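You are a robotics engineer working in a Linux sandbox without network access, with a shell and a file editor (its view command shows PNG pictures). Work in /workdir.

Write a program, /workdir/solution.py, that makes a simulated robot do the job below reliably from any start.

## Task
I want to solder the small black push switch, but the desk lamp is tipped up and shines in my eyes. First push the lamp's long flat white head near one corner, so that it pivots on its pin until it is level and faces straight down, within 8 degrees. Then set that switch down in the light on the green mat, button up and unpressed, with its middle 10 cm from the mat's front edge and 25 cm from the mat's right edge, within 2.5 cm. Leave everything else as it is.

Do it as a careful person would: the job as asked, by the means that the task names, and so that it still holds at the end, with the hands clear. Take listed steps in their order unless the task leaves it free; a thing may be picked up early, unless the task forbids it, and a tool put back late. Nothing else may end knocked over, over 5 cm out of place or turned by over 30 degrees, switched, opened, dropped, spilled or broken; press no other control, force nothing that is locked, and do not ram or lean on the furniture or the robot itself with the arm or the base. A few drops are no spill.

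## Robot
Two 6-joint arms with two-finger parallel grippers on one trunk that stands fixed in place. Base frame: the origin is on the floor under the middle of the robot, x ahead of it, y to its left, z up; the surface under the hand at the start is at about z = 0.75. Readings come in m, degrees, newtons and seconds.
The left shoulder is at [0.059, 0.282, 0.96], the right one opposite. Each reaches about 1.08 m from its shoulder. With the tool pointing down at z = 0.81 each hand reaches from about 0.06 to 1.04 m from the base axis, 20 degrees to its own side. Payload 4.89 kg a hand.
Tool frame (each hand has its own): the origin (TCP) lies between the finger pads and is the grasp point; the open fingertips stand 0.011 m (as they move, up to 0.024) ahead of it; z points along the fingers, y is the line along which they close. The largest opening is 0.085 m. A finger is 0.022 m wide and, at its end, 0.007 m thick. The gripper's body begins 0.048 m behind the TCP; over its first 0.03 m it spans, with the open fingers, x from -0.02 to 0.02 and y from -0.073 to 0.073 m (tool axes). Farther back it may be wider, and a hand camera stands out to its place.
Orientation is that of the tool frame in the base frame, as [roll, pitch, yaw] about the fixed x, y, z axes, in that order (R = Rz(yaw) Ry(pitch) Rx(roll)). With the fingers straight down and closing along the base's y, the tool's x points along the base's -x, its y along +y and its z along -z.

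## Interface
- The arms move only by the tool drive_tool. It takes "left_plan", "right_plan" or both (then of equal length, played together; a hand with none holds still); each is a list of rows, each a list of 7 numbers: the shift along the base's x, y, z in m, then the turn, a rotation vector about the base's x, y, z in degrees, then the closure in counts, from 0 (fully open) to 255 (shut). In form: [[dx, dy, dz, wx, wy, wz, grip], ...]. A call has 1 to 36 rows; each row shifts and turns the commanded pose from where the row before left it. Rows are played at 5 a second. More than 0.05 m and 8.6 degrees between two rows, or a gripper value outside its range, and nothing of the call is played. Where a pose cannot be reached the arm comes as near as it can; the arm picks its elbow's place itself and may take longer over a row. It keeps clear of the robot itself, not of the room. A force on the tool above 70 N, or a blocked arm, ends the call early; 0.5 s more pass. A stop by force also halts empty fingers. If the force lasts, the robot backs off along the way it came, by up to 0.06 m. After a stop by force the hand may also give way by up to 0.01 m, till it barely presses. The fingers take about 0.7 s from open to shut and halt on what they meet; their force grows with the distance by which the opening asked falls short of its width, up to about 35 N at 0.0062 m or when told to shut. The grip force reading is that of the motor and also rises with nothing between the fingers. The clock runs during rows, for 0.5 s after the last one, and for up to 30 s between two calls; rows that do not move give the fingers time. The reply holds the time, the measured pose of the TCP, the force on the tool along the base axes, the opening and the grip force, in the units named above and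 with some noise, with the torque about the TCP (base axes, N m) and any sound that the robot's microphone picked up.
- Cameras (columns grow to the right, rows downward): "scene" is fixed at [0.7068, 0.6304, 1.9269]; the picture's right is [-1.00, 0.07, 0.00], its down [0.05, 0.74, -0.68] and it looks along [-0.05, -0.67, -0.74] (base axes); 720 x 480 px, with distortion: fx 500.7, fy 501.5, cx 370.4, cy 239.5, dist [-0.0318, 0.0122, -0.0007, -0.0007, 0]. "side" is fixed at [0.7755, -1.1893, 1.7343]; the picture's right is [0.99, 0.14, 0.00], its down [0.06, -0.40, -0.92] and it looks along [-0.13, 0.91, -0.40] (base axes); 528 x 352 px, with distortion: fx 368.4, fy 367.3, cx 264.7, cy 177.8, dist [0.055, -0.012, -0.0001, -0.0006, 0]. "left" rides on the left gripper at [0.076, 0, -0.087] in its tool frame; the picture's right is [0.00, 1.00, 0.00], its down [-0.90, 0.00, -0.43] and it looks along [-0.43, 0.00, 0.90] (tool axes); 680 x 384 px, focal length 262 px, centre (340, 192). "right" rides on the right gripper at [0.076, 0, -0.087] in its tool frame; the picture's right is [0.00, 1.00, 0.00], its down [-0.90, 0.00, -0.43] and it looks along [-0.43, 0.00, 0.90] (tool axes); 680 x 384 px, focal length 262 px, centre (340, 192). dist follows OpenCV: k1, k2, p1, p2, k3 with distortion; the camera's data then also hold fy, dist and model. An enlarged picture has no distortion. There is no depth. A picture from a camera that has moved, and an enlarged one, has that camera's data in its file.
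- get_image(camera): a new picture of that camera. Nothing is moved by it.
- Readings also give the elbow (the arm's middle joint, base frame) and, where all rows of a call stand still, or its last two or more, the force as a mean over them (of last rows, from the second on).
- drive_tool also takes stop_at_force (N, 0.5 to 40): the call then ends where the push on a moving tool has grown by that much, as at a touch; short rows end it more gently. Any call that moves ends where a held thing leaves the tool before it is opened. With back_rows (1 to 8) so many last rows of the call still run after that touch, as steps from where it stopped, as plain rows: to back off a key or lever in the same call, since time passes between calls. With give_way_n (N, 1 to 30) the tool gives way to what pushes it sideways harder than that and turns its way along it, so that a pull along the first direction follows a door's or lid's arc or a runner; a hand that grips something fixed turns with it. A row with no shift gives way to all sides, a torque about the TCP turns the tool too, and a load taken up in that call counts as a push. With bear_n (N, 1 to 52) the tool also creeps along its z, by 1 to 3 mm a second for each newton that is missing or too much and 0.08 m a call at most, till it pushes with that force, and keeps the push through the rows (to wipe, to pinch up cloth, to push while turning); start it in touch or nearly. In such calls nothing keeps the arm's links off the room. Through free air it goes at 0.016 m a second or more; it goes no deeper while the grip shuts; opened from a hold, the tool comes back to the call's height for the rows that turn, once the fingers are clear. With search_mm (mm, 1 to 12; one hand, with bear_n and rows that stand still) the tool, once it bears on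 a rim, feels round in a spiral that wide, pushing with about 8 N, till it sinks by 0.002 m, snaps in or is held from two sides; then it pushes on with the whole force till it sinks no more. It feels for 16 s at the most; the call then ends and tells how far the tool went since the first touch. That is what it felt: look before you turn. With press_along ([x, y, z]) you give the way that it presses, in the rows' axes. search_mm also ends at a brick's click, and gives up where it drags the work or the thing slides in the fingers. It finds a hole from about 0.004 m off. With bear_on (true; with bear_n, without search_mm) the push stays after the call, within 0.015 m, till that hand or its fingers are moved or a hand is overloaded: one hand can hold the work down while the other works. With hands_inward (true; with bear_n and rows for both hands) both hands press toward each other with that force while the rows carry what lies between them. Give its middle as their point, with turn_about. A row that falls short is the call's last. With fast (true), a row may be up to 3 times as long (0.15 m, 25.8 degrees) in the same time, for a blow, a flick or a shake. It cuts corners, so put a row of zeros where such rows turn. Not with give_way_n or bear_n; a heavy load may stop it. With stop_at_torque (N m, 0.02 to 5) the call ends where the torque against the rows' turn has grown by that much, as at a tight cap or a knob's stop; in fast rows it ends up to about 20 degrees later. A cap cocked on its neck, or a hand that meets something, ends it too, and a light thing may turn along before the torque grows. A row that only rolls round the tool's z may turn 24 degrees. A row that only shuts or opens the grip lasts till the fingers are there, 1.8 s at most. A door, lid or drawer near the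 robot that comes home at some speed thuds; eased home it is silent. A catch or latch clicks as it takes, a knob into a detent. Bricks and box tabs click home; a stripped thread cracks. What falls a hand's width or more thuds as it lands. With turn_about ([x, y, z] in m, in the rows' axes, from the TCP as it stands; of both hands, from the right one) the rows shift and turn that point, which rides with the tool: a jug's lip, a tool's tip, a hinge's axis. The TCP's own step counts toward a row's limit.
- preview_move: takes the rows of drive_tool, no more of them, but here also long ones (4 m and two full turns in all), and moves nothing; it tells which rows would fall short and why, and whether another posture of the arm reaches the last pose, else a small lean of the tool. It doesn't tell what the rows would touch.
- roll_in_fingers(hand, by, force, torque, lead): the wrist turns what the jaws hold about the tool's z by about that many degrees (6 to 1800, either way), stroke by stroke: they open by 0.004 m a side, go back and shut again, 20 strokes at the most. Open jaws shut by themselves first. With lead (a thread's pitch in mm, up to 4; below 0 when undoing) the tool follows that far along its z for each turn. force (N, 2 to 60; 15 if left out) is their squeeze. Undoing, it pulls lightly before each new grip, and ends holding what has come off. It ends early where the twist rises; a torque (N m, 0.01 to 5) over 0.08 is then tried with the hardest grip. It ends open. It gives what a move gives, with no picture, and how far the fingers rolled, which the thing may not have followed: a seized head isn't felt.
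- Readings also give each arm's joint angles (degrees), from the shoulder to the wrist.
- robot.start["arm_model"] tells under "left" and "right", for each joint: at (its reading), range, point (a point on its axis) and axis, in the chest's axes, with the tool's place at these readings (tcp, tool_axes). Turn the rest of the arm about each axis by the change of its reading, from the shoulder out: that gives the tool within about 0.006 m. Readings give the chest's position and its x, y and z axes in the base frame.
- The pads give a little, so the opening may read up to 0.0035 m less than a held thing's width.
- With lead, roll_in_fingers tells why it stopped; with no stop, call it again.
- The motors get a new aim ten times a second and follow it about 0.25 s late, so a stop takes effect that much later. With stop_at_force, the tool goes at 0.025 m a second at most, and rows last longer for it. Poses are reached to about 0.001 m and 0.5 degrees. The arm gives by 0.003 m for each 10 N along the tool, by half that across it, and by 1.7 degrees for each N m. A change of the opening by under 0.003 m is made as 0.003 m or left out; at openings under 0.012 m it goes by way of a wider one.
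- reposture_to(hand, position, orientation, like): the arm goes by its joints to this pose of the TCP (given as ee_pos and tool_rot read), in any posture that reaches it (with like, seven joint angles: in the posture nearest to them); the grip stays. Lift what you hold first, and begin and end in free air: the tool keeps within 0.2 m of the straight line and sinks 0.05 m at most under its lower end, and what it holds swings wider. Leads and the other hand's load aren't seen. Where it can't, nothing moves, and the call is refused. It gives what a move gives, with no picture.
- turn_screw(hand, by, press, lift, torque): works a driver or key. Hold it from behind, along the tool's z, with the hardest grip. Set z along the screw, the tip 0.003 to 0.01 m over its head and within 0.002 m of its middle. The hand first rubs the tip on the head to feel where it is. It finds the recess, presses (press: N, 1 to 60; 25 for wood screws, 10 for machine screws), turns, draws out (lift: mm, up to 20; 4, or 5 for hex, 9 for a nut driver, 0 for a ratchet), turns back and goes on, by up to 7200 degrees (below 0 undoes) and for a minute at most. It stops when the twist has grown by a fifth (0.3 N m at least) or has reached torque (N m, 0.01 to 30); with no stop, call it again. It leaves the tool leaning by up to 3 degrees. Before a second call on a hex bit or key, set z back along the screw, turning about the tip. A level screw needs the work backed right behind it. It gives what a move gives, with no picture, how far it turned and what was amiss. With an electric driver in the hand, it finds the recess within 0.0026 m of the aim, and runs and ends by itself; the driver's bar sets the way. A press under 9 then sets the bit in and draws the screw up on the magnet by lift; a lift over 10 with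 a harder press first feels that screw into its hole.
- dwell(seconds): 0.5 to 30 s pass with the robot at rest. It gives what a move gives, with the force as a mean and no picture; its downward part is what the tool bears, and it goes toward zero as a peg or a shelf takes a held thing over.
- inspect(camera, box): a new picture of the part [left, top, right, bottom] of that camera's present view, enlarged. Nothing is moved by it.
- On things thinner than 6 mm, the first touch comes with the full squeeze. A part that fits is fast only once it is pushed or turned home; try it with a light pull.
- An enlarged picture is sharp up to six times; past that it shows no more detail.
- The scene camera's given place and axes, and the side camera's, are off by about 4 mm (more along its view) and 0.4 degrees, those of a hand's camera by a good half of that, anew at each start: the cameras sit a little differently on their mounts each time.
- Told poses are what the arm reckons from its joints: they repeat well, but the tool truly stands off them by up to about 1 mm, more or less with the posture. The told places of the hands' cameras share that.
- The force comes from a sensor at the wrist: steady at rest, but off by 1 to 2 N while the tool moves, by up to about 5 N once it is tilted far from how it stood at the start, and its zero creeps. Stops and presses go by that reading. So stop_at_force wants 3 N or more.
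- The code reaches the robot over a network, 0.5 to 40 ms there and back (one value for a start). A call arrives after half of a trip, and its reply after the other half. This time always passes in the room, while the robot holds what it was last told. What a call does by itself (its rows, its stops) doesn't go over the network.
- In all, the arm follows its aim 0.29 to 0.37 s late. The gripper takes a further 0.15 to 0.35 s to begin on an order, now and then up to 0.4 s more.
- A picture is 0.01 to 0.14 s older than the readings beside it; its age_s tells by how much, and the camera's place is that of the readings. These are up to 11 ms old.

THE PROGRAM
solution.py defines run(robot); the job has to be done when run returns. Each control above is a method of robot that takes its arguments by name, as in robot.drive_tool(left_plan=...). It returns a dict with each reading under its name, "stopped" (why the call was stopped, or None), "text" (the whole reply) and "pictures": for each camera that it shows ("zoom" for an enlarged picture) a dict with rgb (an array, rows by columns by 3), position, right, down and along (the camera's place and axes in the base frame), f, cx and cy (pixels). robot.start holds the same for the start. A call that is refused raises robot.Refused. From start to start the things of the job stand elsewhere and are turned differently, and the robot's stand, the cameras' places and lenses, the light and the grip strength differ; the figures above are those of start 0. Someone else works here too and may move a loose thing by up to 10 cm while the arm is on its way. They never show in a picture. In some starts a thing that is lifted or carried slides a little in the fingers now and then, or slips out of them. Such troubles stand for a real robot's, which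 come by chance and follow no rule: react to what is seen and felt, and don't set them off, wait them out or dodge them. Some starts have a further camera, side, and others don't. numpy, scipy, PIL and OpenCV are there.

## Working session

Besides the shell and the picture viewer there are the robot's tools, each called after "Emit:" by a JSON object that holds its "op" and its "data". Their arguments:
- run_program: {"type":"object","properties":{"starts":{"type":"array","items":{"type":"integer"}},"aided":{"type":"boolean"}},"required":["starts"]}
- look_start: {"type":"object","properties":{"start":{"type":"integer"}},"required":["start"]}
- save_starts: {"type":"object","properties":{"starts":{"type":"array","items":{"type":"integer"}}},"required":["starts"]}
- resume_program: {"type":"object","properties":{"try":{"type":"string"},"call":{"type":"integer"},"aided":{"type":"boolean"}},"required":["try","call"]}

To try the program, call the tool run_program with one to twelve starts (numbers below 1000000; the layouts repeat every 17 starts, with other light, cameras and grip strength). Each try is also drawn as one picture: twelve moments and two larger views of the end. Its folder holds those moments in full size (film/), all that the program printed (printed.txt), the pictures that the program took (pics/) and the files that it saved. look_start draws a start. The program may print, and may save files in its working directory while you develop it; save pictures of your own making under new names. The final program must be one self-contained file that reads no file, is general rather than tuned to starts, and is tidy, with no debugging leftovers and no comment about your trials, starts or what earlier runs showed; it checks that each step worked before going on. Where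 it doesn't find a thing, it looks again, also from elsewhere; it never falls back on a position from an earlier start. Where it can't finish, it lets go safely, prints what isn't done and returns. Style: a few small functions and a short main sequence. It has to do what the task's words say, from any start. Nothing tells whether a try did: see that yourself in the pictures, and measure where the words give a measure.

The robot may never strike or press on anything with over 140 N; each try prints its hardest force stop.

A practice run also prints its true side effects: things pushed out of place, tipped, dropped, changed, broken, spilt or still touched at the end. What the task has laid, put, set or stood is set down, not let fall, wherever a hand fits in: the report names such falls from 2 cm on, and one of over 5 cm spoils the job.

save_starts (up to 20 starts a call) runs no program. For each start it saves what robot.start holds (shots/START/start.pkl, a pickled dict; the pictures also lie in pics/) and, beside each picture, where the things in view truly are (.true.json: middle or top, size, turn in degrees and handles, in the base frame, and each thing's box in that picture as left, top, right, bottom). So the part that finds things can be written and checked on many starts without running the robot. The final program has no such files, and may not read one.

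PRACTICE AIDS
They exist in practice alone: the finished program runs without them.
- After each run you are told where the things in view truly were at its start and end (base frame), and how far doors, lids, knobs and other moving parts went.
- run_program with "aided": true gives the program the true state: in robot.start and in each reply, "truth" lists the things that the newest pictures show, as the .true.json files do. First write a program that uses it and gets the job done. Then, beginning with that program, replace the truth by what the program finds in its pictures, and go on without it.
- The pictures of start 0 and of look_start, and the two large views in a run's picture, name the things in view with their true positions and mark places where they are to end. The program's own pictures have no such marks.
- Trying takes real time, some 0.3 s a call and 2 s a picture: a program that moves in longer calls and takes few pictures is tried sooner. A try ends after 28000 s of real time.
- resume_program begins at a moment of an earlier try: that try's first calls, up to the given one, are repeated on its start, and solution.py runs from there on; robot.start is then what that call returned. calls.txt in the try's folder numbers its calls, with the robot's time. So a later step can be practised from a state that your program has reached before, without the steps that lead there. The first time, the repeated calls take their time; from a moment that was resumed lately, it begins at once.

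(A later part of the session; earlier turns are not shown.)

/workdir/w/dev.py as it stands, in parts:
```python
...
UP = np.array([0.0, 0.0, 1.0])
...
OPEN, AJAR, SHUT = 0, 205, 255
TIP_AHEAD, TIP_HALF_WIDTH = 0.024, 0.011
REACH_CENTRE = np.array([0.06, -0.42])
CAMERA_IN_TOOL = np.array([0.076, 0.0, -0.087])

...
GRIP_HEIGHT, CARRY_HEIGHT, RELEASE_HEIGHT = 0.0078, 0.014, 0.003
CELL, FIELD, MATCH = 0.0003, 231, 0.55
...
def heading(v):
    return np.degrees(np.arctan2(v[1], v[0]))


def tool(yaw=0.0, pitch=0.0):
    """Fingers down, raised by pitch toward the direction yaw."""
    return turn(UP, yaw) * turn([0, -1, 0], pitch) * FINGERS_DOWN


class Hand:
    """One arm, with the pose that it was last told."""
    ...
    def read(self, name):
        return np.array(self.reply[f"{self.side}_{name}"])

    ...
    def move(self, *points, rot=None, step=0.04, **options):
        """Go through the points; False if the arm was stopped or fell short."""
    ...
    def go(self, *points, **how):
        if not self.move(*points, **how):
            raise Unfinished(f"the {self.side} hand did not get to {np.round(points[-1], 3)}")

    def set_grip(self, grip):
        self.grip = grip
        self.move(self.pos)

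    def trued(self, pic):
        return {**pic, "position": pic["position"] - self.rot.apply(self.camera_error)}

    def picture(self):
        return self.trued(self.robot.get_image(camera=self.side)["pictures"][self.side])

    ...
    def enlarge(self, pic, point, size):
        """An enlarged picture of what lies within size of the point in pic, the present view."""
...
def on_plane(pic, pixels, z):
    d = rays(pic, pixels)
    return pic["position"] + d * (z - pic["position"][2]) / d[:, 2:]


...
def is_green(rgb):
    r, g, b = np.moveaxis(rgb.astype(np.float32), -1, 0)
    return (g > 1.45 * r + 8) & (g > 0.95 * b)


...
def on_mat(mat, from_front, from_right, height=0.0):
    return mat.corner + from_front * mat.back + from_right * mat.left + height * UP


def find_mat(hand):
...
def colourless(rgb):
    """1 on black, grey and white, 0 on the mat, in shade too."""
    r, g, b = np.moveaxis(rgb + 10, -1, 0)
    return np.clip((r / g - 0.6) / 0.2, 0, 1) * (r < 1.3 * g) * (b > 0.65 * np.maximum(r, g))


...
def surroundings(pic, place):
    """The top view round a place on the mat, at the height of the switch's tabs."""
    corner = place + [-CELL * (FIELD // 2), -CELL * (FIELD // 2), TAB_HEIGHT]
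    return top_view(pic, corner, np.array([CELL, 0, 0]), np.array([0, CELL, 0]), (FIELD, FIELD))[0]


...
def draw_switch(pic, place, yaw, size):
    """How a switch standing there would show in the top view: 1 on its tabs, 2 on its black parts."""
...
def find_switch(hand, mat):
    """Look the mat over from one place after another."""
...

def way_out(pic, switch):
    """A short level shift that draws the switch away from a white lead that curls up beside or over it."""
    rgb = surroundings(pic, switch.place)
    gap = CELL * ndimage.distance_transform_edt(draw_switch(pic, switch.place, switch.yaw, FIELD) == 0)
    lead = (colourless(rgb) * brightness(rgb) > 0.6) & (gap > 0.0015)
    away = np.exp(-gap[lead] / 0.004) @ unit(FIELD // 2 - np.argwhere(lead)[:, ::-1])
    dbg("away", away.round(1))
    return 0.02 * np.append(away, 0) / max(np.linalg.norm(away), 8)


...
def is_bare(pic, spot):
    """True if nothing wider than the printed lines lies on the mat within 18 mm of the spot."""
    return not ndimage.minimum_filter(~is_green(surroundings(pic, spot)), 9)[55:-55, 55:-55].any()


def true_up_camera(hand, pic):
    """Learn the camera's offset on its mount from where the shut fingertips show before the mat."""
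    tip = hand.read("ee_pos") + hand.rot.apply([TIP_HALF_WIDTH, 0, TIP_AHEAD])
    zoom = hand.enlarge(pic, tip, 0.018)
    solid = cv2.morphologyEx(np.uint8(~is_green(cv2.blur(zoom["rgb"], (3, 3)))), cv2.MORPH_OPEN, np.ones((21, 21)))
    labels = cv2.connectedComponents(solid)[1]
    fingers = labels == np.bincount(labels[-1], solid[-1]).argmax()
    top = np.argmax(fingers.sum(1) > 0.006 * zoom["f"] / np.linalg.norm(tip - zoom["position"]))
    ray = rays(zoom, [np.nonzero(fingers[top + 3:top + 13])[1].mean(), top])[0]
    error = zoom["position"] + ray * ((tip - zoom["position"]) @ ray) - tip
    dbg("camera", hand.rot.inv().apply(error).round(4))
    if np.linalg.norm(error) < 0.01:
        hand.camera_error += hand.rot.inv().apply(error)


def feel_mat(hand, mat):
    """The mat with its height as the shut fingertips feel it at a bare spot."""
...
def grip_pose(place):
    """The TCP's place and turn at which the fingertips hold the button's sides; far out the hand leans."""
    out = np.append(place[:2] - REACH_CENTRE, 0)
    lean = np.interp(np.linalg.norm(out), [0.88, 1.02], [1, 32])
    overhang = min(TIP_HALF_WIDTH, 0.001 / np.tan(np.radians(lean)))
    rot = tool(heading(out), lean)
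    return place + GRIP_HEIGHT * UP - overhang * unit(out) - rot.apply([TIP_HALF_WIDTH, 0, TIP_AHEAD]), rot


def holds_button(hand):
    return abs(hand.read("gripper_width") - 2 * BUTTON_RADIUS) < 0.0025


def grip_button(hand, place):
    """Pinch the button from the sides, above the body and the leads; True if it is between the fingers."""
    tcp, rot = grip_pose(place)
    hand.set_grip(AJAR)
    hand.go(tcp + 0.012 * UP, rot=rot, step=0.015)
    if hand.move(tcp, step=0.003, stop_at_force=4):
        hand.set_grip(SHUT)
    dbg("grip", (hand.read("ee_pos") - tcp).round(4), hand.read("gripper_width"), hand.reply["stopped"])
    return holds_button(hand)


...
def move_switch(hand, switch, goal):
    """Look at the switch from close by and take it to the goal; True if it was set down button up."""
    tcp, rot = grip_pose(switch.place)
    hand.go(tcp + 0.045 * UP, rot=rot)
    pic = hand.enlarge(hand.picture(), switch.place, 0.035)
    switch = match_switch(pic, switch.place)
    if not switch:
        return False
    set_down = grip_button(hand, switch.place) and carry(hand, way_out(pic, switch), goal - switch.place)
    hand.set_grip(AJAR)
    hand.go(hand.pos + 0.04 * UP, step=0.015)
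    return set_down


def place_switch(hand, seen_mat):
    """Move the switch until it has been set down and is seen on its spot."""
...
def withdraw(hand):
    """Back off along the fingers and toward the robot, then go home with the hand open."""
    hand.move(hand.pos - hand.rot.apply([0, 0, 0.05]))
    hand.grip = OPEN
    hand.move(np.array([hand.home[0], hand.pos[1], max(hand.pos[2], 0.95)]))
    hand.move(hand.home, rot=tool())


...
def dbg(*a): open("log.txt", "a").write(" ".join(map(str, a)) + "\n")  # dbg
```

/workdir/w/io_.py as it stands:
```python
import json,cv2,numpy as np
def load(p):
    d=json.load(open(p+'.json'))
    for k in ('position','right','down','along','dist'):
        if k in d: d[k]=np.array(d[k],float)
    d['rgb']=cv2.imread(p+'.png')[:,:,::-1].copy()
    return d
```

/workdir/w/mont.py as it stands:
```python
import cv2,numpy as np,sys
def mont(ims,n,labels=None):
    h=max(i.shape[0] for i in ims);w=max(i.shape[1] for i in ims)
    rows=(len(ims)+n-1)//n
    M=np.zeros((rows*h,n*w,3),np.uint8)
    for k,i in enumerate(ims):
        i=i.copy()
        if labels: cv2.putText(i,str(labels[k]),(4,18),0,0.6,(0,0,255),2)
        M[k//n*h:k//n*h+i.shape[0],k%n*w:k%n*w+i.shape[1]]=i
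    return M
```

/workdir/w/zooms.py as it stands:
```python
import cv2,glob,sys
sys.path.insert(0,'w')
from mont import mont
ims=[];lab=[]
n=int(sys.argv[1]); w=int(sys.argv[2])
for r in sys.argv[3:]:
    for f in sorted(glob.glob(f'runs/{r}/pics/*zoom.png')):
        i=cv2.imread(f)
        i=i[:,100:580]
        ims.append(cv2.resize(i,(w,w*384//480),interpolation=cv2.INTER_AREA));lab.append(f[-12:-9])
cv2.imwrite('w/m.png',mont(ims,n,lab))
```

```bash
cd /workdir && for s in 7 3; do echo == $s; grep -v -E "bare|camera|away|touch" runs/015_start$s/log.txt | sed 's/stopped in row/row/; s/(right hand)//; s/; the command.*//; s/: the held thing left the tool/ LEFT/' | cut -c1-100 | awk '/^switch/{last=$0;next} {if(last)print last; last=""; print}' | tr '\n' '|' | sed 's/|switch/\nswitch/g; s/  */ /g'; echo; done
```

```text
== 7
switch [ 0.8776 -0.0117 0.7527] -15 0.77|grip [0.0005 0.0003 0.0007] 0.0056 None|carried [ 0.98 -0.005 0.801] 0.0 row 11 LEFT|lowered [ 0.98 -0.005 0.801] 0.0 row 11 LEFT
switch [ 0.9549 -0.0113 0.753 ] -15 0.81|grip [ 0.0003 0.0007 -0.0004] 0.0056 None|carried [ 0.953 -0.012 0.801] 0.0 row 6 LEFT|lowered [ 0.953 -0.012 0.801] 0.0 row 6 LEFT
switch [ 0.9559 -0.0109 0.753 ] -18 0.79|grip [-0.0002 0.0002 -0.0004] 0.0 None
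switch [ 0.9514 -0.0628 0.753 ] -18 0.82|grip [-0.0005 0.0006 -0.0001] 0.0052 None|carried [0.738 0.001 0.801] 0.0052 None|lowered [0.738 0.001 0.79 ] 0.0052 None
switch [0.7381 0.002 0.7527] -18 0.75|grip [-0.0011 0.0016 -0.0001] 0.0 None
switch [0.7479 0.008 0.7526] -24 0.78|grip [-0.0001 0.0002 0. ] 0.0056 None|carried [0.738 0.001 0.799] 0.0056 None|lowered [0.738 0.001 0.788] 0.0056 None
switch [0.7379 0.0018 0.7527] -24 0.8|grip [ 0.0001 0.0002 -0.0004] 0.0056 None|carried [0.738 0.002 0.801] 0.0 row 6 LEFT|lowered [0.738 0.002 0.801] 0.0 row 6 LEFT
switch [0.7379 0.001 0.7527] -18 0.73|grip [0.0003 0.0004 0.0002] 0.0056 None|carried [0.738 0.001 0.799] 0.0056 None|lowered [0.738 0.001 0.788] 0.0056 None
switch [0.7375 0.0013 0.7527] -18 0.82|grip [0.0004 0.0001 0.0007] 0.0056 None|carried [ 0.814 -0.025 0.802] 0.0 row 8 LEFT|lowered [ 0.814 -0.025 0.802] 0.0 row 8 LEFT
switch [ 0.7726 -0.0096 0.7529] -18 0.85|grip [ 0.0002 -0.0009 -0.0004] 0.0056 None|carried [0.738 0.001 0.799] 0.0056 None|lowered [0.738 0.001 0.788] 0.0056 None
switch [0.7383 0.0027 0.7527] -6 0.77|grip [ 0.0004 -0.0006 0.0002] 0.0056 None|carried [0.828 0.056 0.8 ] 0.0056 None|lowered [0.828 0.056 0.789] 0.0056 None
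switch [0.8298 0.0554 0.7528] -6 0.85|grip [ 0. 0.0006 -0.0002] 0.0056 None|carried [0.738 0.001 0.8 ] 0.0056 None|lowered [0.738 0.001 0.789] 0.0056 None|
== 3
switch [ 0.8979 -0.113 0.7523] 72 0.79|grip [ 0.0003 -0.0007 -0.0006] 0.0 None
switch [ 0.9098 -0.1091 0.7525] 81 0.83|grip [-0.0005 -0.001 -0.0001] 0.0055 None|carried [ 0.736 -0.101 0.799] 0.0055 None|lowered [ 0.736 -0.101 0.788] 0.0055 None
switch [ 0.7353 -0.1003 0.7523] -84 0.77|grip [-0.0014 0.0002 -0.0005] 0.0 None
switch [ 0.8185 -0.1176 0.7525] -84 0.82|grip [ 0. 0.0002 -0.0006] 0.0055 None|carried [ 0.818 -0.118 0.798] 0.0 None|lowered [ 0.818 -0.118 0.798] 0.0 None
switch [ 0.8179 -0.1182 0.7525] -84 0.81|grip [-0.0003 -0.0002 -0.0007] 0.0055 None|carried [ 0.736 -0.101 0.798] 0.0 row 7 LEFT|lowered [ 0.736 -0.101 0.798] 0.0 row 7 LEFT
switch [ 0.7699 -0.1079 0.7525] -84 0.8|grip [-0.0001 0.0002 0. ] 0.0055 None|carried [ 0.736 -0.101 0.798] 0.0 row 3 LEFT|lowered [ 0.736 -0.101 0.798] 0.0 row 3 LEFT
switch [ 0.7525 -0.1053 0.7524] -87 0.81|grip [ 0. -0.0002 -0.0007] 0.0055 None|carried [ 0.736 -0.101 0.798] 0.0055 None|lowered [ 0.736 -0.101 0.787] 0.0055 None
switch [ 0.7362 -0.101 0.7523] -87 0.74|grip [ 0.0002 -0.0008 -0.0006] 0.0055 None|carried [ 0.842 -0.053 0.799] 0.0 row 11 LEFT|lowered [ 0.842 -0.053 0.799] 0.0 row 11 LEFT
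switch [ 0.8068 -0.0688 0.7525] -81 0.83|grip [-0.0001 -0.0006 -0.0006] 0.0055 None|carried [ 0.736 -0.101 0.798] 0.0055 None|lowered [ 0.736 -0.101 0.787] 0.0055 None
switch [ 0.7356 -0.0991 0.7523] -81 0.81|grip [ 0.0001 -0.0001 0.0002] 0.0055 None|carried [ 0.967 -0.18 0.8 ] 0.0055 None|lowered [ 0.967 -0.18 0.789] 0.0055 None
switch [ 0.966 -0.1809 0.7523] -84 0.77|grip [-0.0004 -0.0002 -0.0001] 0.0055 None|carried [ 0.894 -0.156 0.8 ] 0.0 row 7 LEFT|lowered [ 0.894 -0.156 0.8 ] 0.0 row 7 LEFT
switch [ 0.9307 -0.1681 0.7523] 87 0.81|grip [-0.0005 -0.0002 -0.0002] 0.0055 None|carried [ 0.736 -0.102 0.799] 0.0 row 18 LEFT|lowered [ 0.736 -0.102 0.799] 0.0 row 18 LEFT
switch [ 0.7706 -0.1129 0.7523] 87 0.82|grip [-0.0002 0. -0.0003] 0.0055 None|carried [ 0.736 -0.101 0.798] 0.0055 None|lowered [ 0.736 -0.101 0.787] 0.0055 None
switch [ 0.7359 -0.101 0.7523] -90 0.75|grip [-0.0004 -0.0005 0.0001] 0.0055 None|carried [ 0.826 -0.046 0.798] 0.0055 None|lowered [ 0.826 -0.046 0.787] 0.0055 None
switch [ 0.8266 -0.0447 0.7525] -84 0.82|grip [ 0.0003 -0.0008 -0.0004] 0.0055 None|carried [ 0.736 -0.101 0.798] 0.0055 None|lowered [ 0.736 -0.101 0.787] 0.0055 None|
```

```bash
cd /workdir && awk '{printf "%s:%s%s ", $1,$2,substr($4,1,1)}' runs/015_start7/calls.txt | cut -c1-1500; cat > solution.py <<'E'
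def run(robot):
    print(robot.start["right_ee_pos"], robot.start["right_gripper_width"], robot.start["right_contact_force"])
    robot.drive_tool(right_plan=[[0, 0, 0, 0, 0, 0, 100]] + [[-0.02, 0, 0.03, 0, 0, 0, 100]] * 4 + [[-0.045, -0.0, 0.02, 0, 0, 0, 100]] * 8)
E
```

```text
1:4.3d 2:4.4g 3:6.3d 4:6.3g 5:6.3i 6:7.6d 7:11.1d 8:12.1d 9:13.7d 10:13.8g 11:13.8i 12:15.7d 13:15.7g 14:15.7i 15:17.6d 16:18.8d 17:20.5d 18:21.7d 19:24.2d 20:26.9d 21:28.2d 22:29.4d 23:31.4d 24:31.5g 25:31.5i 26:32.9d 27:36.6d 28:37.6d 29:39.2d 30:39.2g 31:39.3i 32:39.5i 33:39.8i 34:41.9d 35:41.9g 36:41.9i 37:43.8d 38:45.2d 39:46.8d 40:48.2d 41:50.0d 42:51.2d 43:52.6d 44:54.6d 45:54.6g 46:54.7i 47:54.9i 48:57.0d 49:57.0g 50:57.0i 51:58.9d 52:60.1d 53:61.8d 54:63.0d 55:64.4d 56:65.7d 57:67.7d 58:67.7g 59:67.7i 60:69.8d 61:69.8g 62:69.8i 63:71.7d 64:73.0d 65:74.6d 66:76.0d 67:77.9d 68:82.3d 69:84.2d 70:85.2d 71:86.4d 72:88.5d 73:88.5g 74:88.6i 75:88.8i 76:89.8d 77:89.8g 78:89.9i 79:90.1i 80:92.8d 81:92.9g 82:92.9i 83:94.8d 84:96.0d 85:97.6d 86:99.1d 87:100.3d 88:101.5d 89:103.4d 90:103.4g 91:105.3d 92:105.3g 93:105.4i 94:106.8d 95:110.5d 96:112.5d 97:114.1d 98:114.1g 99:114.2i 100:114.4i 101:114.7i 102:114.9i 103:116.3d 104:116.4g 105:116.4i 106:118.3d 107:118.3g 108:118.4i 109:120.2d 110:121.4d 111:123.1d 112:124.3d 113:126.2d 114:127.0d 115:128.8d 116:130.1d 117:131.3d 118:132.9d 119:133.0g 120:133.1i 121:134.1d 122:134.1g 123:134.2i 124:136.1d 125:136.1g 126:136.1i 127:138.0d 128:139.2d 129:140.9d 130:142.1d 131:144.1d 132:145.5d 133:146.7d 134:148.4d 135:148.4g 136:149.4d 137:149.5g 138:149.5i 139:150.8d 140:154.4d 141:155.5d 142:157.1d 143:157.1g 144:157.2i 145:157.4i 146:159.3d 147:159.3g 148:159.3i 149:161.2d 150:162.4d 151:164.1d 152:165.3d 153:167.1d 154:168.0d 155:16
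```

Emit:
{"op": "resume_program", "data": {"try": "015_start7", "call": 88}}

```text
start 7: the program ran to its end; ended at 105 s after 1 calls; force stops 0; side effects: switch button was changed; picture: runs/016_start7/film.png
truly, at the start (base frame, m): lamp head middle [0.911, 0.155, 1.337], turned to -38.0 degrees (shut -40.0, open 40.0); push switch middle [0.88, -0.011, 0.757], turned 163.0 degrees; craft mat top [0.791, 0.05, 0.753], turned -90.0 degrees
truly, at the end (base frame, m): lamp head middle [0.911, 0.155, 1.337], turned to -38.0 degrees (shut -40.0, open 40.0); push switch middle [0.75, 0.009, 0.756], turned 157.0 degrees; craft mat top [0.791, 0.05, 0.753], turned -90.0 degrees
truly, parts that move: lamp head turns from -40 (shut) to 40 (open) degrees: -38 at the start, -38 to -38 on the way, -38 at the end; glue gun trigger slides from 0 (shut) to 10 (open) mm: -0 at the start, -0 to -0 on the way, -0 at the end
[0.7328, 0.0011, 0.8271] 0.0168 [2.2, -1.0, -0.7]
```

Emit:
{"op": "resume_program", "data": {"try": "015_start7", "call": 71}}

```text
start 7: the program ran to its end; ended at 91 s after 1 calls; force stops 0; side effects: none; picture: runs/017_start7/film.png
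truly, at the start (base frame, m): lamp head middle [0.911, 0.155, 1.337], turned to -38.0 degrees (shut -40.0, open 40.0); push switch middle [0.88, -0.011, 0.757], turned 163.0 degrees; craft mat top [0.791, 0.05, 0.753], turned -90.0 degrees
truly, at the end (base frame, m): lamp head middle [0.911, 0.155, 1.337], turned to -38.0 degrees (shut -40.0, open 40.0); push switch middle [0.741, 0.004, 0.756], turned 161.0 degrees; craft mat top [0.791, 0.05, 0.753], turned -90.0 degrees
truly, parts that move: lamp head turns from -40 (shut) to 40 (open) degrees: -38 at the start, -38 to -38 on the way, -38 at the end; glue gun trigger slides from 0 (shut) to 10 (open) mm: -0 at the start, -0 to -0 on the way, -0 at the end
[0.7379, 0.0021, 0.8304] 0.0168 [1.4, -1.4, -0.5]
```

```bash
cd /workdir && cat > w/exp_tail.py <<'E'

def show(hand, tag):
    r = hand.robot.get_image(camera="right")
    t = r["truth"] if isinstance(r["truth"], list) else r["truth"]["things"]
    print(tag, hand.read("ee_pos"), hand.read("gripper_width"), [(x["centre"], x.get("tilt", x.get("now"))) for x in t if "push switch" in x["name"]])
    hand.enlarge(r["pictures"]["right"], np.array([0.745, 0.005, 0.756]), 0.03)


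def run(robot):
    hand = Hand(robot, "right")
    hand.grip = AJAR
    show(hand, "pre")
    hand.move(hand.pos - 0.012 * UP, step=0.003, stop_at_force=4)
    show(hand, "down")
    hand.set_grip(SHUT)
    show(hand, "shut")
    hand.set_grip(AJAR)
    hand.move(hand.pos + 0.04 * UP)
    withdraw(hand)
E
cat w/dev.py w/exp_tail.py > solution.py
```

```text
(no output)
```

Emit:
{"op": "resume_program", "data": {"try": "015_start7", "call": 84, "aided": true}}

```text
start 7: the program ran to its end; ended at 106 s after 13 calls; force stops 0; side effects: none; picture: runs/018_start7/film.png
truly, at the start (base frame, m): lamp head middle [0.911, 0.155, 1.337], turned to -38.0 degrees (shut -40.0, open 40.0); push switch middle [0.88, -0.011, 0.757], turned 163.0 degrees; craft mat top [0.791, 0.05, 0.753], turned -90.0 degrees
truly, at the end (base frame, m): lamp head middle [0.911, 0.155, 1.337], turned to -38.0 degrees (shut -40.0, open 40.0); push switch middle [0.749, 0.015, 0.756], turned 154.0 degrees; craft mat top [0.791, 0.05, 0.753], turned -90.0 degrees; push switch button middle [0.749, 0.015, 0.762], slid to -0.0 (shut 0.0, open 0.002); tape strip middle [0.699, -0.097, 0.754], its own corners [[0.68, -0.087, 0.754], [0.679, -0.106, 0.754], [0.718, -0.107, 0.758], [0.719, -0.088, 0.758]], 100% lying open; glued pencil middle [0.831, 0.098, 0.762], turned 9.0 degrees; tape strip middle [0.701, -0.13, 0.754], its own corners [[0.681, -0.121, 0.754], [0.681, -0.14, 0.754], [0.72, -0.139, 0.758], [0.72, -0.12, 0.758]], 100% lying open; release card middle [0.701, -0.13, 0.753], turned -87.0 degrees; craft mat middle [0.866, 0.05, 0.751], turned -90.0 degrees; wire middle [0.88, -0.005, 0.754]; glued pencil middle [0.827, 0.133, 0.762], turned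 9.0 degrees; wire middle [0.891, -0.001, 0.755]; taped battery middle [0.844, 0.118, 0.762], turned -81.0 degrees; tape strip middle [0.703, -0.163, 0.754], its own corners [[0.682, -0.156, 0.754], [0.684, -0.174, 0.754], [0.723, -0.17, 0.758], [0.721, -0.152, 0.758]], 100% lying open; pencil middle [0.79, -0.195, 0.756], turned -2.0 degrees; pencil middle [0.795, -0.225, 0.756], turned 2.0 degrees
truly, parts that move: lamp head turns from -40 (shut) to 40 (open) degrees: -38 at the start, -38 to -38 on the way, -38 at the end; push switch button slides from 0 (shut) to 2 (open) mm: -0 at the start, -0 to -0 on the way, -0 at the end
pre [0.7326 0.0014 0.7991] 0.0172 [([0.741, 0.004, 0.756], 0), ([0.741, 0.004, 0.762], -0.0)]
down [0.7327 0.0011 0.7868] 0.0172 [([0.741, 0.004, 0.756], 0), ([0.741, 0.004, 0.762], -0.0)]
shut [0.7327 0.0011 0.7868] 0.0 [([0.749, 0.015, 0.756], 0), ([0.749, 0.015, 0.762], -0.0)]
```

```bash
cd /workdir && python w/zooms.py 3 400 018_start7
```

```text
(no output)
```

View /workdir/w/m.png

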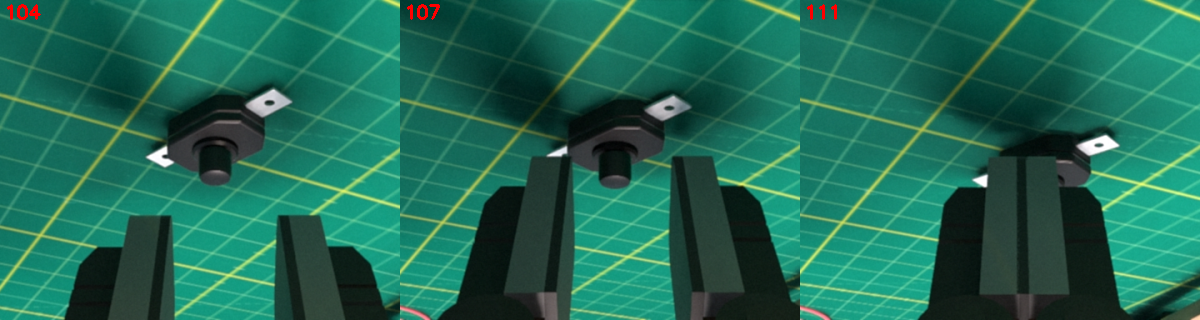

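```bash
cd /workdir && awk '{printf "%s:%s%s ", $1,$2,substr($4,1,1)}' runs/015_start3/calls.txt | cut -c1-260; head -8 runs/015_start3/log.txt | cut -c1-70; sed -i 's/np.array(\[0.745, 0.005, 0.756\])/np.array([0.90, -0.113, 0.756])/' w/exp_tail.py; cat w/dev.py w/exp_tail.py > solution.py
```

```text
1:3.3d 2:3.3g 3:3.3i 4:4.6d 5:8.1d 6:9.1d 7:10.5d 8:10.5g 9:10.6i 10:12.5d 11:12.5g 12:12.5i 13:14.4d 14:15.6d 15:17.2d 16:18.6d 17:19.9d 18:21.1d 19:22.7d 20:22.7g 21:22.8i 22:24.0d 23:27.7d 24:28.7d 25:30.2d 26:30.2g 27:30.2i 28:32.1d 29:32.1g 30:32.1i 31:34
bare True
camera [0.001  0.0002 0.0006]
touch 0.7523 stopped in row 15 (right hand): the force on the tool cha
switch [ 0.8979 -0.1124  0.7523] 72 0.77
switch [ 0.8979 -0.113   0.7523] 72 0.79
grip [ 0.0003 -0.0007 -0.0006] 0.0 None
bare True
camera [0.0001 0.0003 0.    ]
```

Emit:
{"op": "resume_program", "data": {"try": "015_start3", "call": 14, "aided": true}}

```text
start 3: the program ran to its end; ended at 25 s after 13 calls; force stops 0; side effects: none; picture: runs/019_start3/film.png
truly, at the start (base frame, m): lamp head middle [0.911, 0.055, 1.337], turned to -38.0 degrees (shut -40.0, open 40.0); push switch middle [0.901, -0.113, 0.756], turned -109.0 degrees; craft mat top [0.791, -0.05, 0.753], turned -90.0 degrees
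truly, at the end (base frame, m): lamp head middle [0.911, 0.055, 1.337], turned to -38.0 degrees (shut -40.0, open 40.0); push switch middle [0.901, -0.112, 0.756], turned -109.0 degrees; craft mat top [0.791, -0.05, 0.753], turned -90.0 degrees; push switch button middle [0.901, -0.112, 0.762], slid to -0.0 (shut 0.0, open 0.002); wire middle [0.891, -0.101, 0.755]; wire middle [0.881, -0.105, 0.754]; glue crumb middle [0.881, -0.082, 0.754], turned -70.0 degrees; wired led middle [0.907, -0.072, 0.756], turned 24.0 degrees; craft mat middle [0.866, -0.05, 0.751], turned -90.0 degrees; glued pencil middle [0.831, -0.002, 0.762], turned 9.0 degrees; battery clip middle [0.871, 0.022, 0.762], turned -81.0 degrees; taped battery middle [0.844, 0.018, 0.762], turned -81.0 degrees; wire middle [0.836, 0.02, 0.772]; glued pencil middle [0.827, 0.033, 0.762], turned 9.0 degrees; pencil middle [0.79, -0.295, 0.756], turned -2.0 degrees; wire middle [0.884, 0.104, 0.756]
truly, parts that move: lamp head turns from -40 (shut) to 40 (open) degrees: -38 at the start, -38 to -38 on the way, -38 at the end; glue gun trigger slides from 0 (shut) to 10 (open) mm: -0 at the start, -0 to -0 on the way, -0 at the end; push switch button slides from 0 (shut) to 2 (open) mm: -0 at the start, -0 to -0 on the way, -0 at the end
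pre [ 0.8969 -0.1134  0.7984] 0.0163 [([0.901, -0.113, 0.756], 0), ([0.901, -0.113, 0.762], -0.0)]
down [ 0.8967 -0.1135  0.7862] 0.0163 [([0.901, -0.113, 0.756], 0), ([0.901, -0.113, 0.762], -0.0)]
shut [ 0.8967 -0.1135  0.7862] 0.0055 [([0.901, -0.113, 0.756], 0), ([0.901, -0.113, 0.762], -0.0)]
```

```bash
cd /workdir && python w/zooms.py 3 400 019_start3
```

```text
(no output)
```

View /workdir/w/m.png

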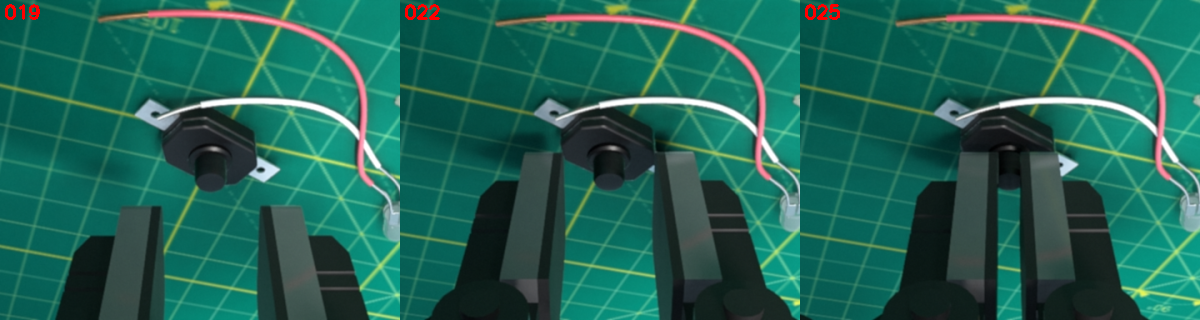

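```bash
cd /workdir && python - <<'E'
s=open('w/dev.py').read()
s=s.replace('TIP_AHEAD, TIP_HALF_WIDTH = 0.024, 0.011\n','TIP_AHEAD, TIP_HALF_WIDTH = 0.024, 0.011\nTIP_OUTLINE = np.array([0.009, 0.0, TIP_AHEAD])\n')
s=s.replace('''    tip = hand.read("ee_pos") + hand.rot.apply([TIP_HALF_WIDTH, 0, TIP_AHEAD])''','''    tip = hand.read("ee_pos") + hand.rot.apply(TIP_OUTLINE)''')
s=s.replace('spot)), 9)[55','spot)), 15)[55')
old=s[s.index('    lean = np.interp('):s.index('def holds_button')]
s=s.replace(old,'''    lean = np.interp(np.linalg.norm(out), [0.89, 1.02], [1, 26])
    toward_corner = max(0, TIP_HALF_WIDTH - 0.001 / np.sin(np.radians(lean)))
    rot = tool(heading(out), lean)
    return place + GRIP_HEIGHT * UP - rot.apply([toward_corner, 0, TIP_AHEAD]), rot


''')
old=s[s.index('def grip_button'):s.index('    dbg("grip"')]
s=s.replace(old,'''def grip_button(hand, switch):
    """Pinch the button from the sides, above the body and the leads; True if it is between the fingers."""
    tcp, rot = grip_pose(switch.place)
    hand.set_grip(AJAR)
    hand.go(tcp + 0.009 * UP, rot=rot, step=0.015)
    pic = hand.enlarge(hand.picture(), switch.place, 0.02)
    if still_there(pic, switch) and hand.move(tcp, step=0.003, stop_at_force=4):
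        hand.set_grip(SHUT)
''')
s=s.replace('grip_button(hand, switch.place) and','grip_button(hand, switch) and')
s=s.replace('''def way_out(pic, switch):''','''def still_there(pic, switch):
    black = draw_switch(pic, switch.place, switch.yaw, FIELD) == 2
    dbg("there", colourless(surroundings(pic, switch.place))[black].mean().round(2))
    return colourless(surroundings(pic, switch.place))[black].mean() > 0.75


def way_out(pic, switch):''')
open('w/dev.py','w').write(s)
E
cat > w/stress_tail.py <<'E'

def run(robot):
    global grip_pose
    hand = Hand(robot, "right")
    seen = find_mat(hand)
    mat = feel_mat(hand, seen)
    normal = grip_pose
    for ff, fr in ((0.345, 0.245), (0.32, 0.31), (0.245, 0.315), (0.33, 0.17), (0.19, 0.305)):
        far = on_mat(mat, ff, fr)
        tcp, rot = normal(far)
        for k in range(6):
            sw = find_switch(hand, mat)
            if np.linalg.norm(far[:2] - REACH_CENTRE) > np.linalg.norm(sw.place[:2] - REACH_CENTRE):
                grip_pose = lambda p: (tcp - far + p, rot)
            ok = move_switch(hand, sw, far)
            grip_pose = normal
            if ok:
                break
        print("put", far.round(3), k, ok, round(np.degrees(np.arccos(-rot.as_matrix()[2, 2]))))
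        try:
            place_switch(hand, seen)
        except Unfinished as e:
            print("FAIL", e)
            break
    withdraw(hand)
E
cat w/dev.py w/stress_tail.py > solution.py
cat > w/lg.sh <<'E'
for r in "$@"; do echo "== $r"; grep -v -E "bare|camera|away|touch|head|lowered" runs/$r/log.txt | sed 's/stopped in row [0-9]*//; s/(right hand)//; s/; the command.*//; s/: the held thing left the tool/ LEFT/; s/None//; s/grip \[[^]]*\]/grip/; s/ 0.75[0-9]* *\]/]/' | cut -c1-100 | awk '/^switch/{last=$0;next} {if(last)print last; last=""; print}' | tr '\n' '|' | sed 's/|switch/\n/g; s/  */ /g'; echo; done
E
```

```text
(no output)
```

Emit:
{"op": "run_program", "data": {"starts": [7,24,20], "aided": true}}

```text
start 7: the program ran to its end; ended at 59 s after 48 calls; force stops 0; side effects: none; picture: runs/020_start7/film.png
truly, at the start (base frame, m): lamp head middle [0.911, 0.155, 1.337], turned to -38.0 degrees (shut -40.0, open 40.0); push switch middle [0.88, -0.011, 0.757], turned 163.0 degrees; craft mat top [0.791, 0.05, 0.753], turned -90.0 degrees
truly, at the end (base frame, m): lamp head middle [0.911, 0.155, 1.337], turned to -38.0 degrees (shut -40.0, open 40.0); push switch middle [1.039, 0.014, 0.756], turned 170.0 degrees; craft mat top [0.791, 0.05, 0.753], turned -90.0 degrees
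truly, parts that move: lamp head turns from -40 (shut) to 40 (open) degrees: -38 at the start, -38 to -38 on the way, -38 at the end; glue gun trigger slides from 0 (shut) to 10 (open) mm: -0 at the start, -0 to -0 on the way, -0 at the end; push switch button slides from 0 (shut) to 2 (open) mm: -0 at the start, -0 to 0.1 on the way, -0 at the end
put [ 0.984 -0.004  0.753] 0 True 25
  again
FAIL the right hand did not get to [1.035 0.012 0.831]

start 24: the program ran to its end; ended at 409 s after 462 calls; force stops 0; side effects: none; picture: runs/020_start24/film.png
truly, at the start (base frame, m): lamp head middle [0.911, 0.155, 1.337], turned to -38.0 degrees (shut -40.0, open 40.0); push switch middle [0.88, -0.011, 0.757], turned 163.0 degrees; craft mat top [0.791, 0.05, 0.753], turned -90.0 degrees
truly, at the end (base frame, m): lamp head middle [0.911, 0.155, 1.337], turned to -38.0 degrees (shut -40.0, open 40.0); push switch middle [0.741, 0.0, 0.756], turned 175.0 degrees; craft mat top [0.791, 0.05, 0.753], turned -90.0 degrees
truly, parts that move: lamp head turns from -40 (shut) to 40 (open) degrees: -38 at the start, -38 to -38 on the way, -38 at the end; glue gun trigger slides from 0 (shut) to 10 (open) mm: -0 at the start, -0 to -0 on the way, -0 at the end; push switch button slides from 0 (shut) to 2 (open) mm: -0 at the start, -0 to -0 on the way, -0 at the end
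put [ 0.985 -0.007  0.753] 5 False 25
switch set down 1 mm from its spot
put [0.96  0.059 0.753] 5 False 26
switch set down 2 mm from its spot
put [0.885 0.064 0.753] 5 False 14
switch set down 3 mm from its spot
put [ 0.97  -0.082  0.753] 5 False 17
switch set down 3 mm from its spot
put [0.83  0.054 0.753] 0 True 4
switch set down 3 mm from its spot

start 20: the program ran to its end; ended at 190 s after 206 calls; force stops 0; side effects: none; picture: runs/020_start20/film.png
truly, at the start (base frame, m): lamp head middle [0.911, 0.055, 1.337], turned to -38.0 degrees (shut -40.0, open 40.0); push switch middle [0.901, -0.113, 0.756], turned -109.0 degrees; craft mat top [0.791, -0.05, 0.753], turned -90.0 degrees
truly, at the end (base frame, m): lamp head middle [0.911, 0.055, 1.337], turned to -38.0 degrees (shut -40.0, open 40.0); push switch middle [0.988, -0.103, 0.756], turned -110.0 degrees; craft mat top [0.791, -0.05, 0.753], turned -90.0 degrees
truly, parts that move: lamp head turns from -40 (shut) to 40 (open) degrees: -38 at the start, -38 to -38 on the way, -38 at the end; glue gun trigger slides from 0 (shut) to 10 (open) mm: -0 at the start, -0 to -0 on the way, -0 at the end; push switch button slides from 0 (shut) to 2 (open) mm: -0 at the start, -0 to -0 on the way, -0 at the end
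put [ 0.987 -0.104  0.755] 0 True 18
  again
  again
  again
  again
  again
  again
  again
  again
  again
  again
  again
  again
FAIL the switch kept slipping or moving away
```

```bash
cd /workdir && bash w/lg.sh 020_start7; grep -h there runs/020*/log.txt | cut -c7- | sort | tr '\n' ' '; echo; grep -h grip runs/020*/log.txt | sed 's/.*\] //' | sort | uniq -c; grep -h grip runs/020*/log.txt | sed 's/grip \[//; s/\].*//' | awk '{for(i=1;i<=3;i++){a=$i<0?-$i:$i; if(a>m[i]&&a<0.008)m[i]=a}} END{print m[1],m[2],m[3]}'
```

```text
== 020_start7
switch [ 0.88 -0.0106 ] -15 0.8|there 0.77|grip 0.0056 |carried [ 0.982 -0.005 0.8 ] 0.0056 
 [ 0.9821 -0.0046 ] -12 0.81|there 0.0|grip 0.0164 |
0.0 0.65 0.65 0.66 0.66 0.66 0.66 0.66 0.66 0.66 0.66 0.67 0.67 0.67 0.67 0.67 0.68 0.68 0.68 0.72 0.73 0.73 0.73 0.73 0.73 0.73 0.73 0.73 0.73 0.73 0.73 0.74 0.74 0.74 0.75 0.75 0.75 0.75 0.76 0.76 0.76 0.76 0.77 0.79 0.8 
      8 0.0056 None
      1 0.0164 None
     13 0.0165 None
     20 0.0168 None
      3 0.0172 None
0.0011 0.0022 0.0078
```

```bash
cd /workdir && cat > w/t9.py <<'E'
import sys,glob,re; sys.path[:0]=['w']
from io_ import load
from mont import mont
import dev
from dev import *
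dev.dbg=lambda *a:None
ims=[];lab=[]
for r in sys.argv[1:]:
    k=0
    for z in sorted(glob.glob(f'runs/{r}/pics/*zoom.png')):
        pic=load(z[:-4])
        if 0.85<pic['position'][2]<0.89 or (pic['position'][2]<0.85):
            k+=1
            if k in (1,2,8,20):
                near=on_plane(pic,np.array([[340,192]]),0.753)[0]
                rgb=surroundings(pic,near)
                ims.append(np.hstack([cv2.resize(pic['rgb'][:,148:532,::-1],(231,231)),np.uint8(255*colourless(rgb))[::-1,:,None].repeat(3,2)]));lab.append(r[-2:]+z[-13:-9])
                print(lab[-1],pic['position'][2],np.median(rgb[105:125,105:125].reshape(-1,3),0),np.median(rgb[55:65,105:125].reshape(-1,3),0))
cv2.imwrite('w/m.png',mont(ims,3,lab))
E
python w/t9.py 020_start7 020_start24 020_start20
```

```text
t7/014 0.877 [48. 46. 48.] [ 41. 138. 104.]
t7/019 0.8412 [27. 27. 29.] [ 7. 82. 67.]
24/013 0.8781 [48. 49. 52.] [ 37. 141. 107.]
24/018 0.8412 [24. 26. 28.] [ 5. 81. 68.]
24/060 0.8409 [26. 28. 30.] [ 5. 84. 70.]
24/169 0.8748 [70.  70.  72.5] [ 26. 150. 126.]
20/018 0.8548 [23.  27.5 31. ] [11. 90. 73.]
20/045 0.8546 [19. 23. 26.] [ 5. 72. 61.]
20/148 0.8541 [22. 27. 31.] [ 5. 80. 68.]
```

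View /workdir/w/m.png

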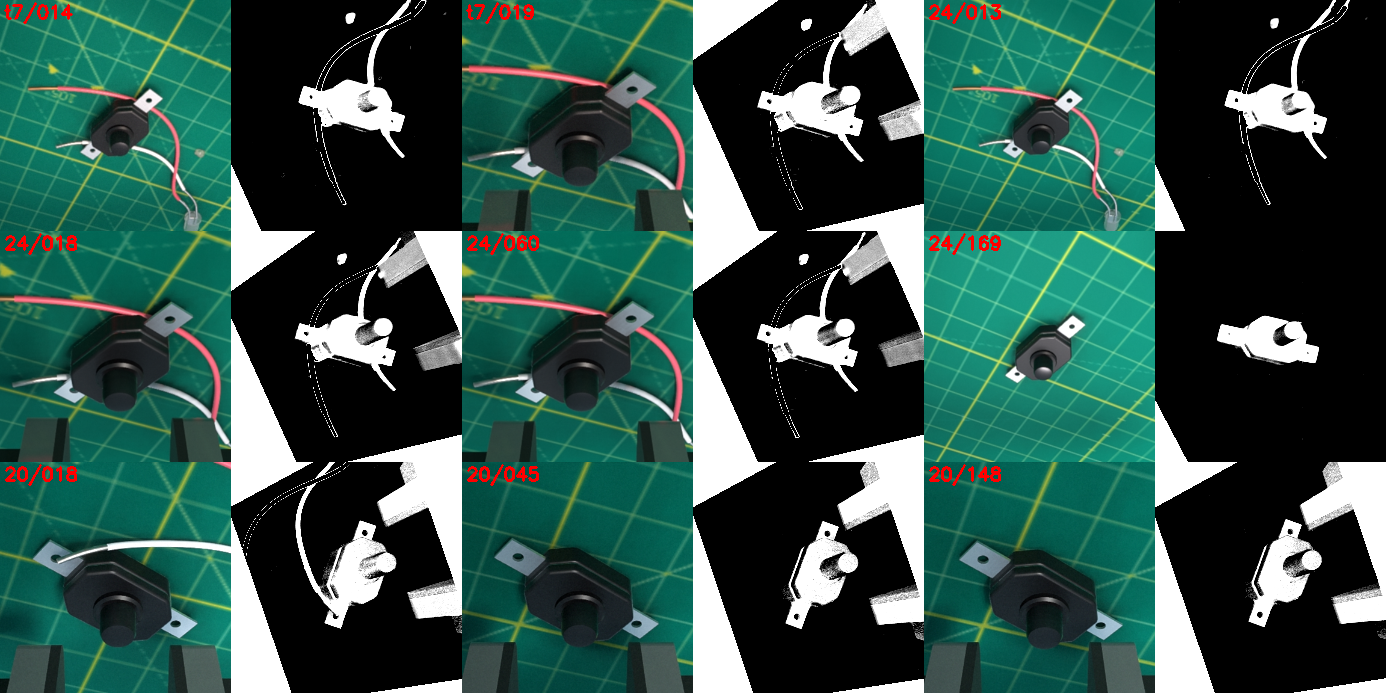

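```bash
cd /workdir && python - <<'E'
s=open('w/dev.py').read()
old=s[s.index('def still_there'):s.index('def way_out')]
s=s.replace(old,'''def still_there(pic, switch):
    """True if the switch still hides the mat where it was seen."""
    black = draw_switch(pic, switch.place, switch.yaw, FIELD) == 2
    dbg("there", is_green(surroundings(pic, switch.place))[black].mean().round(2))
    return is_green(surroundings(pic, switch.place))[black].mean() < 0.4


''')
s=s.replace('[0.89, 1.02], [1, 26]','[0.89, 1.02, 1.06], [1, 26, 37]')
open('w/dev.py','w').write(s)
E
cat w/dev.py w/stress_tail.py > solution.py
```

```text
(no output)
```

Emit:
{"op": "run_program", "data": {"starts": [7,24,20], "aided": true}}

```text
start 7: the program ran to its end; ended at 395 s after 366 calls; force stops 0; side effects: none; picture: runs/021_start7/film.png
truly, at the start (base frame, m): lamp head middle [0.911, 0.155, 1.337], turned to -38.0 degrees (shut -40.0, open 40.0); push switch middle [0.88, -0.011, 0.757], turned 163.0 degrees; craft mat top [0.791, 0.05, 0.753], turned -90.0 degrees
truly, at the end (base frame, m): lamp head middle [0.911, 0.155, 1.337], turned to -38.0 degrees (shut -40.0, open 40.0); push switch middle [0.74, 0.0, 0.756], turned 175.0 degrees; craft mat top [0.791, 0.05, 0.753], turned -90.0 degrees
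truly, parts that move: lamp head turns from -40 (shut) to 40 (open) degrees: -38 at the start, -38 to -38 on the way, -38 at the end; glue gun trigger slides from 0 (shut) to 10 (open) mm: -0 at the start, -0 to -0 on the way, -0 at the end; push switch button slides from 0 (shut) to 2 (open) mm: -0 at the start, -0 to -0 on the way, -0 at the end
put [ 0.984 -0.004  0.753] 2 True 25
switch set down 2 mm from its spot
put [0.959 0.061 0.753] 0 True 26
switch set down 2 mm from its spot
put [0.884 0.066 0.753] 2 True 14
switch set down 1 mm from its spot
put [ 0.968 -0.079  0.753] 2 True 16
  again
switch set down 2 mm from its spot
put [0.829 0.056 0.753] 0 True 4
  again
  again
switch set down 2 mm from its spot

start 24: the program ran to its end; ended at 291 s after 261 calls; force stops 0; side effects: none; picture: runs/021_start24/film.png
truly, at the start (base frame, m): lamp head middle [0.911, 0.155, 1.337], turned to -38.0 degrees (shut -40.0, open 40.0); push switch middle [0.88, -0.011, 0.757], turned 163.0 degrees; craft mat top [0.791, 0.05, 0.753], turned -90.0 degrees
truly, at the end (base frame, m): lamp head middle [0.911, 0.155, 1.337], turned to -38.0 degrees (shut -40.0, open 40.0); push switch middle [0.74, 0.0, 0.756], turned 175.0 degrees; craft mat top [0.791, 0.05, 0.753], turned -90.0 degrees
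truly, parts that move: lamp head turns from -40 (shut) to 40 (open) degrees: -38 at the start, -38 to -38 on the way, -38 at the end; glue gun trigger slides from 0 (shut) to 10 (open) mm: -0 at the start, -0 to -0 on the way, -0 at the end; push switch button slides from 0 (shut) to 2 (open) mm: -0 at the start, -0 to 0.5 on the way, -0 at the end
put [ 0.985 -0.007  0.753] 1 True 25
switch set down 2 mm from its spot
put [0.96  0.059 0.753] 0 True 26
switch set down 2 mm from its spot
put [0.885 0.064 0.753] 0 True 14
switch set down 3 mm from its spot
put [ 0.97  -0.082  0.753] 0 True 17
switch set down 2 mm from its spot
put [0.83  0.054 0.753] 0 True 4
switch set down 2 mm from its spot

start 20: the program ran to its end; ended at 262 s after 224 calls; force stops 0; side effects: none; picture: runs/021_start20/film.png
truly, at the start (base frame, m): lamp head middle [0.911, 0.055, 1.337], turned to -38.0 degrees (shut -40.0, open 40.0); push switch middle [0.901, -0.113, 0.756], turned -109.0 degrees; craft mat top [0.791, -0.05, 0.753], turned -90.0 degrees
truly, at the end (base frame, m): lamp head middle [0.911, 0.055, 1.337], turned to -38.0 degrees (shut -40.0, open 40.0); push switch middle [0.742, -0.098, 0.756], turned -119.0 degrees; craft mat top [0.791, -0.05, 0.753], turned -90.0 degrees
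truly, parts that move: lamp head turns from -40 (shut) to 40 (open) degrees: -38 at the start, -38 to -38 on the way, -38 at the end; glue gun trigger slides from 0 (shut) to 10 (open) mm: -0 at the start, -0 to -0 on the way, -0 at the end; push switch button slides from 0 (shut) to 2 (open) mm: -0 at the start, -0 to -0 on the way, -0 at the end
put [ 0.987 -0.104  0.755] 0 True 18
switch set down 1 mm from its spot
put [ 0.963 -0.039  0.755] 0 True 18
switch set down 2 mm from its spot
put [ 0.888 -0.034  0.755] 0 True 5
switch set down 3 mm from its spot
put [ 0.972 -0.179  0.755] 0 True 11
switch set down 2 mm from its spot
put [ 0.833 -0.044  0.755] 0 True 1
switch set down 3 mm from its spot
```

```bash
cd /workdir && bash w/lg.sh 021_start7; grep -h there runs/021*/log.txt | cut -c7- | sort | tr '\n' ' '; echo; grep -h grip runs/021*/log.txt | sed 's/.*\] //' | sort | uniq -c; grep -h grip runs/021*/log.txt | sed 's/grip \[//; s/\].*//' | awk '{for(i=1;i<=3;i++){a=$i<0?-$i:$i; if(a>m[i]&&a<0.007)m[i]=a}} END{print m[1],m[2],m[3]}'
```

```text
== 021_start7
switch [ 0.8802 -0.0108 ] -15 0.8|there 0.16|grip 0.0056 |carried [ 0.861 -0.017 0.798] 0.0 LEFT
 [ 0.8721 -0.0133 ] -9 0.78|there 0.13|grip 0.0056 |carried [ 0.851 -0.018 0.8 ] 0.0 LEFT
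 [ 0.8569 -0.0231 ] -15 0.79|there 0.23|grip 0.0056 |carried [ 0.982 -0.005 0.8 ] 0.0056 
 [ 0.9835 -0.0049 ] -15 0.82|there 0.18|grip 0.0056 |carried [0.737 0.001 0.8 ] 0.0056 
 [7.373e-01 7.000e-04 7.528e-01] -15 0.79|there 0.27|grip 0.0056 |carried [0.956 0.06 0.8 ] 0.0056 
 [0.9594 0.0608] -9 0.81|there 0.18|grip 0.0056 |carried [0.736 0. 0.8 ] 0.0056 
 [7.413e-01 2.000e-04 7.528e-01] -9 0.82|there 0.21|grip 0.0056 |carried [0.79 0.021 0.799] 0.0 LEFT
 [ 0.7477 -0.0008 ] -6 0.81|there 0.22|grip 0.0056 |carried [0.851 0.05 0.799] 0.0 LEFT
 [0.8093 0.0303] -6 0.84|there 0.16|grip 0.0056 |carried [0.884 0.067 0.8 ] 0.0056 
 [0.8836 0.0653] -6 0.85|there 0.21|grip 0.0056 |carried [0.739 0.002 0.8 ] 0.0056 
 [0.7407 0.001 ] -6 0.83|there 0.21|grip 0.0056 |carried [ 0.834 -0.033 0.798] 0.0 LEFT
 [ 0.7928 -0.03 ] -27 0.82|there 0.22|grip 0.0056 |carried [ 0.858 -0.048 0.798] 0.0 LEFT
 [ 0.821 -0.0414 ] -21 0.82|there 0.22|grip 0.0056 |carried [ 0.969 -0.079 0.8 ] 0.0056 
 [ 0.9688 -0.079 ] -18 0.84|there 0.16|grip 0.0056 |carried [ 0.743 -0.001 0.8 ] 0.0 LEFT
 [ 0.7865 -0.0164 ] -18 0.84|there 0.18|grip 0.0056 |carried [0.738 0.001 0.799] 0.0056 
 [0.7394 0. ] -12 0.74|there 0.17|grip 0.0056 |carried [0.827 0.056 0.799] 0.0056 
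 [0.8291 0.0557] -9 0.86|there 0.21|grip 0.0056 |carried [0.769 0.02 0.798] 0.0 LEFT
 [0.8107 0.0446] -9 0.86|there 0.14|grip 0.0056 |carried [0.738 0.001 0.799] 0.0 
 [0.7435 0.0036] -6 0.76|there 0.15|grip 0.0056 |carried [0.738 0.001 0.799] 0.0056 |
0.11 0.13 0.14 0.15 0.15 0.16 0.16 0.16 0.17 0.17 0.17 0.18 0.18 0.18 0.19 0.2 0.2 0.21 0.21 0.21 0.21 0.21 0.21 0.21 0.21 0.21 0.22 0.22 0.22 0.22 0.22 0.23 0.23 0.23 0.23 0.24 0.24 0.24 0.27 0.28 
     39 0.0056 None
      1 0.0116 None
0.0015 0.0012 0.0009
```

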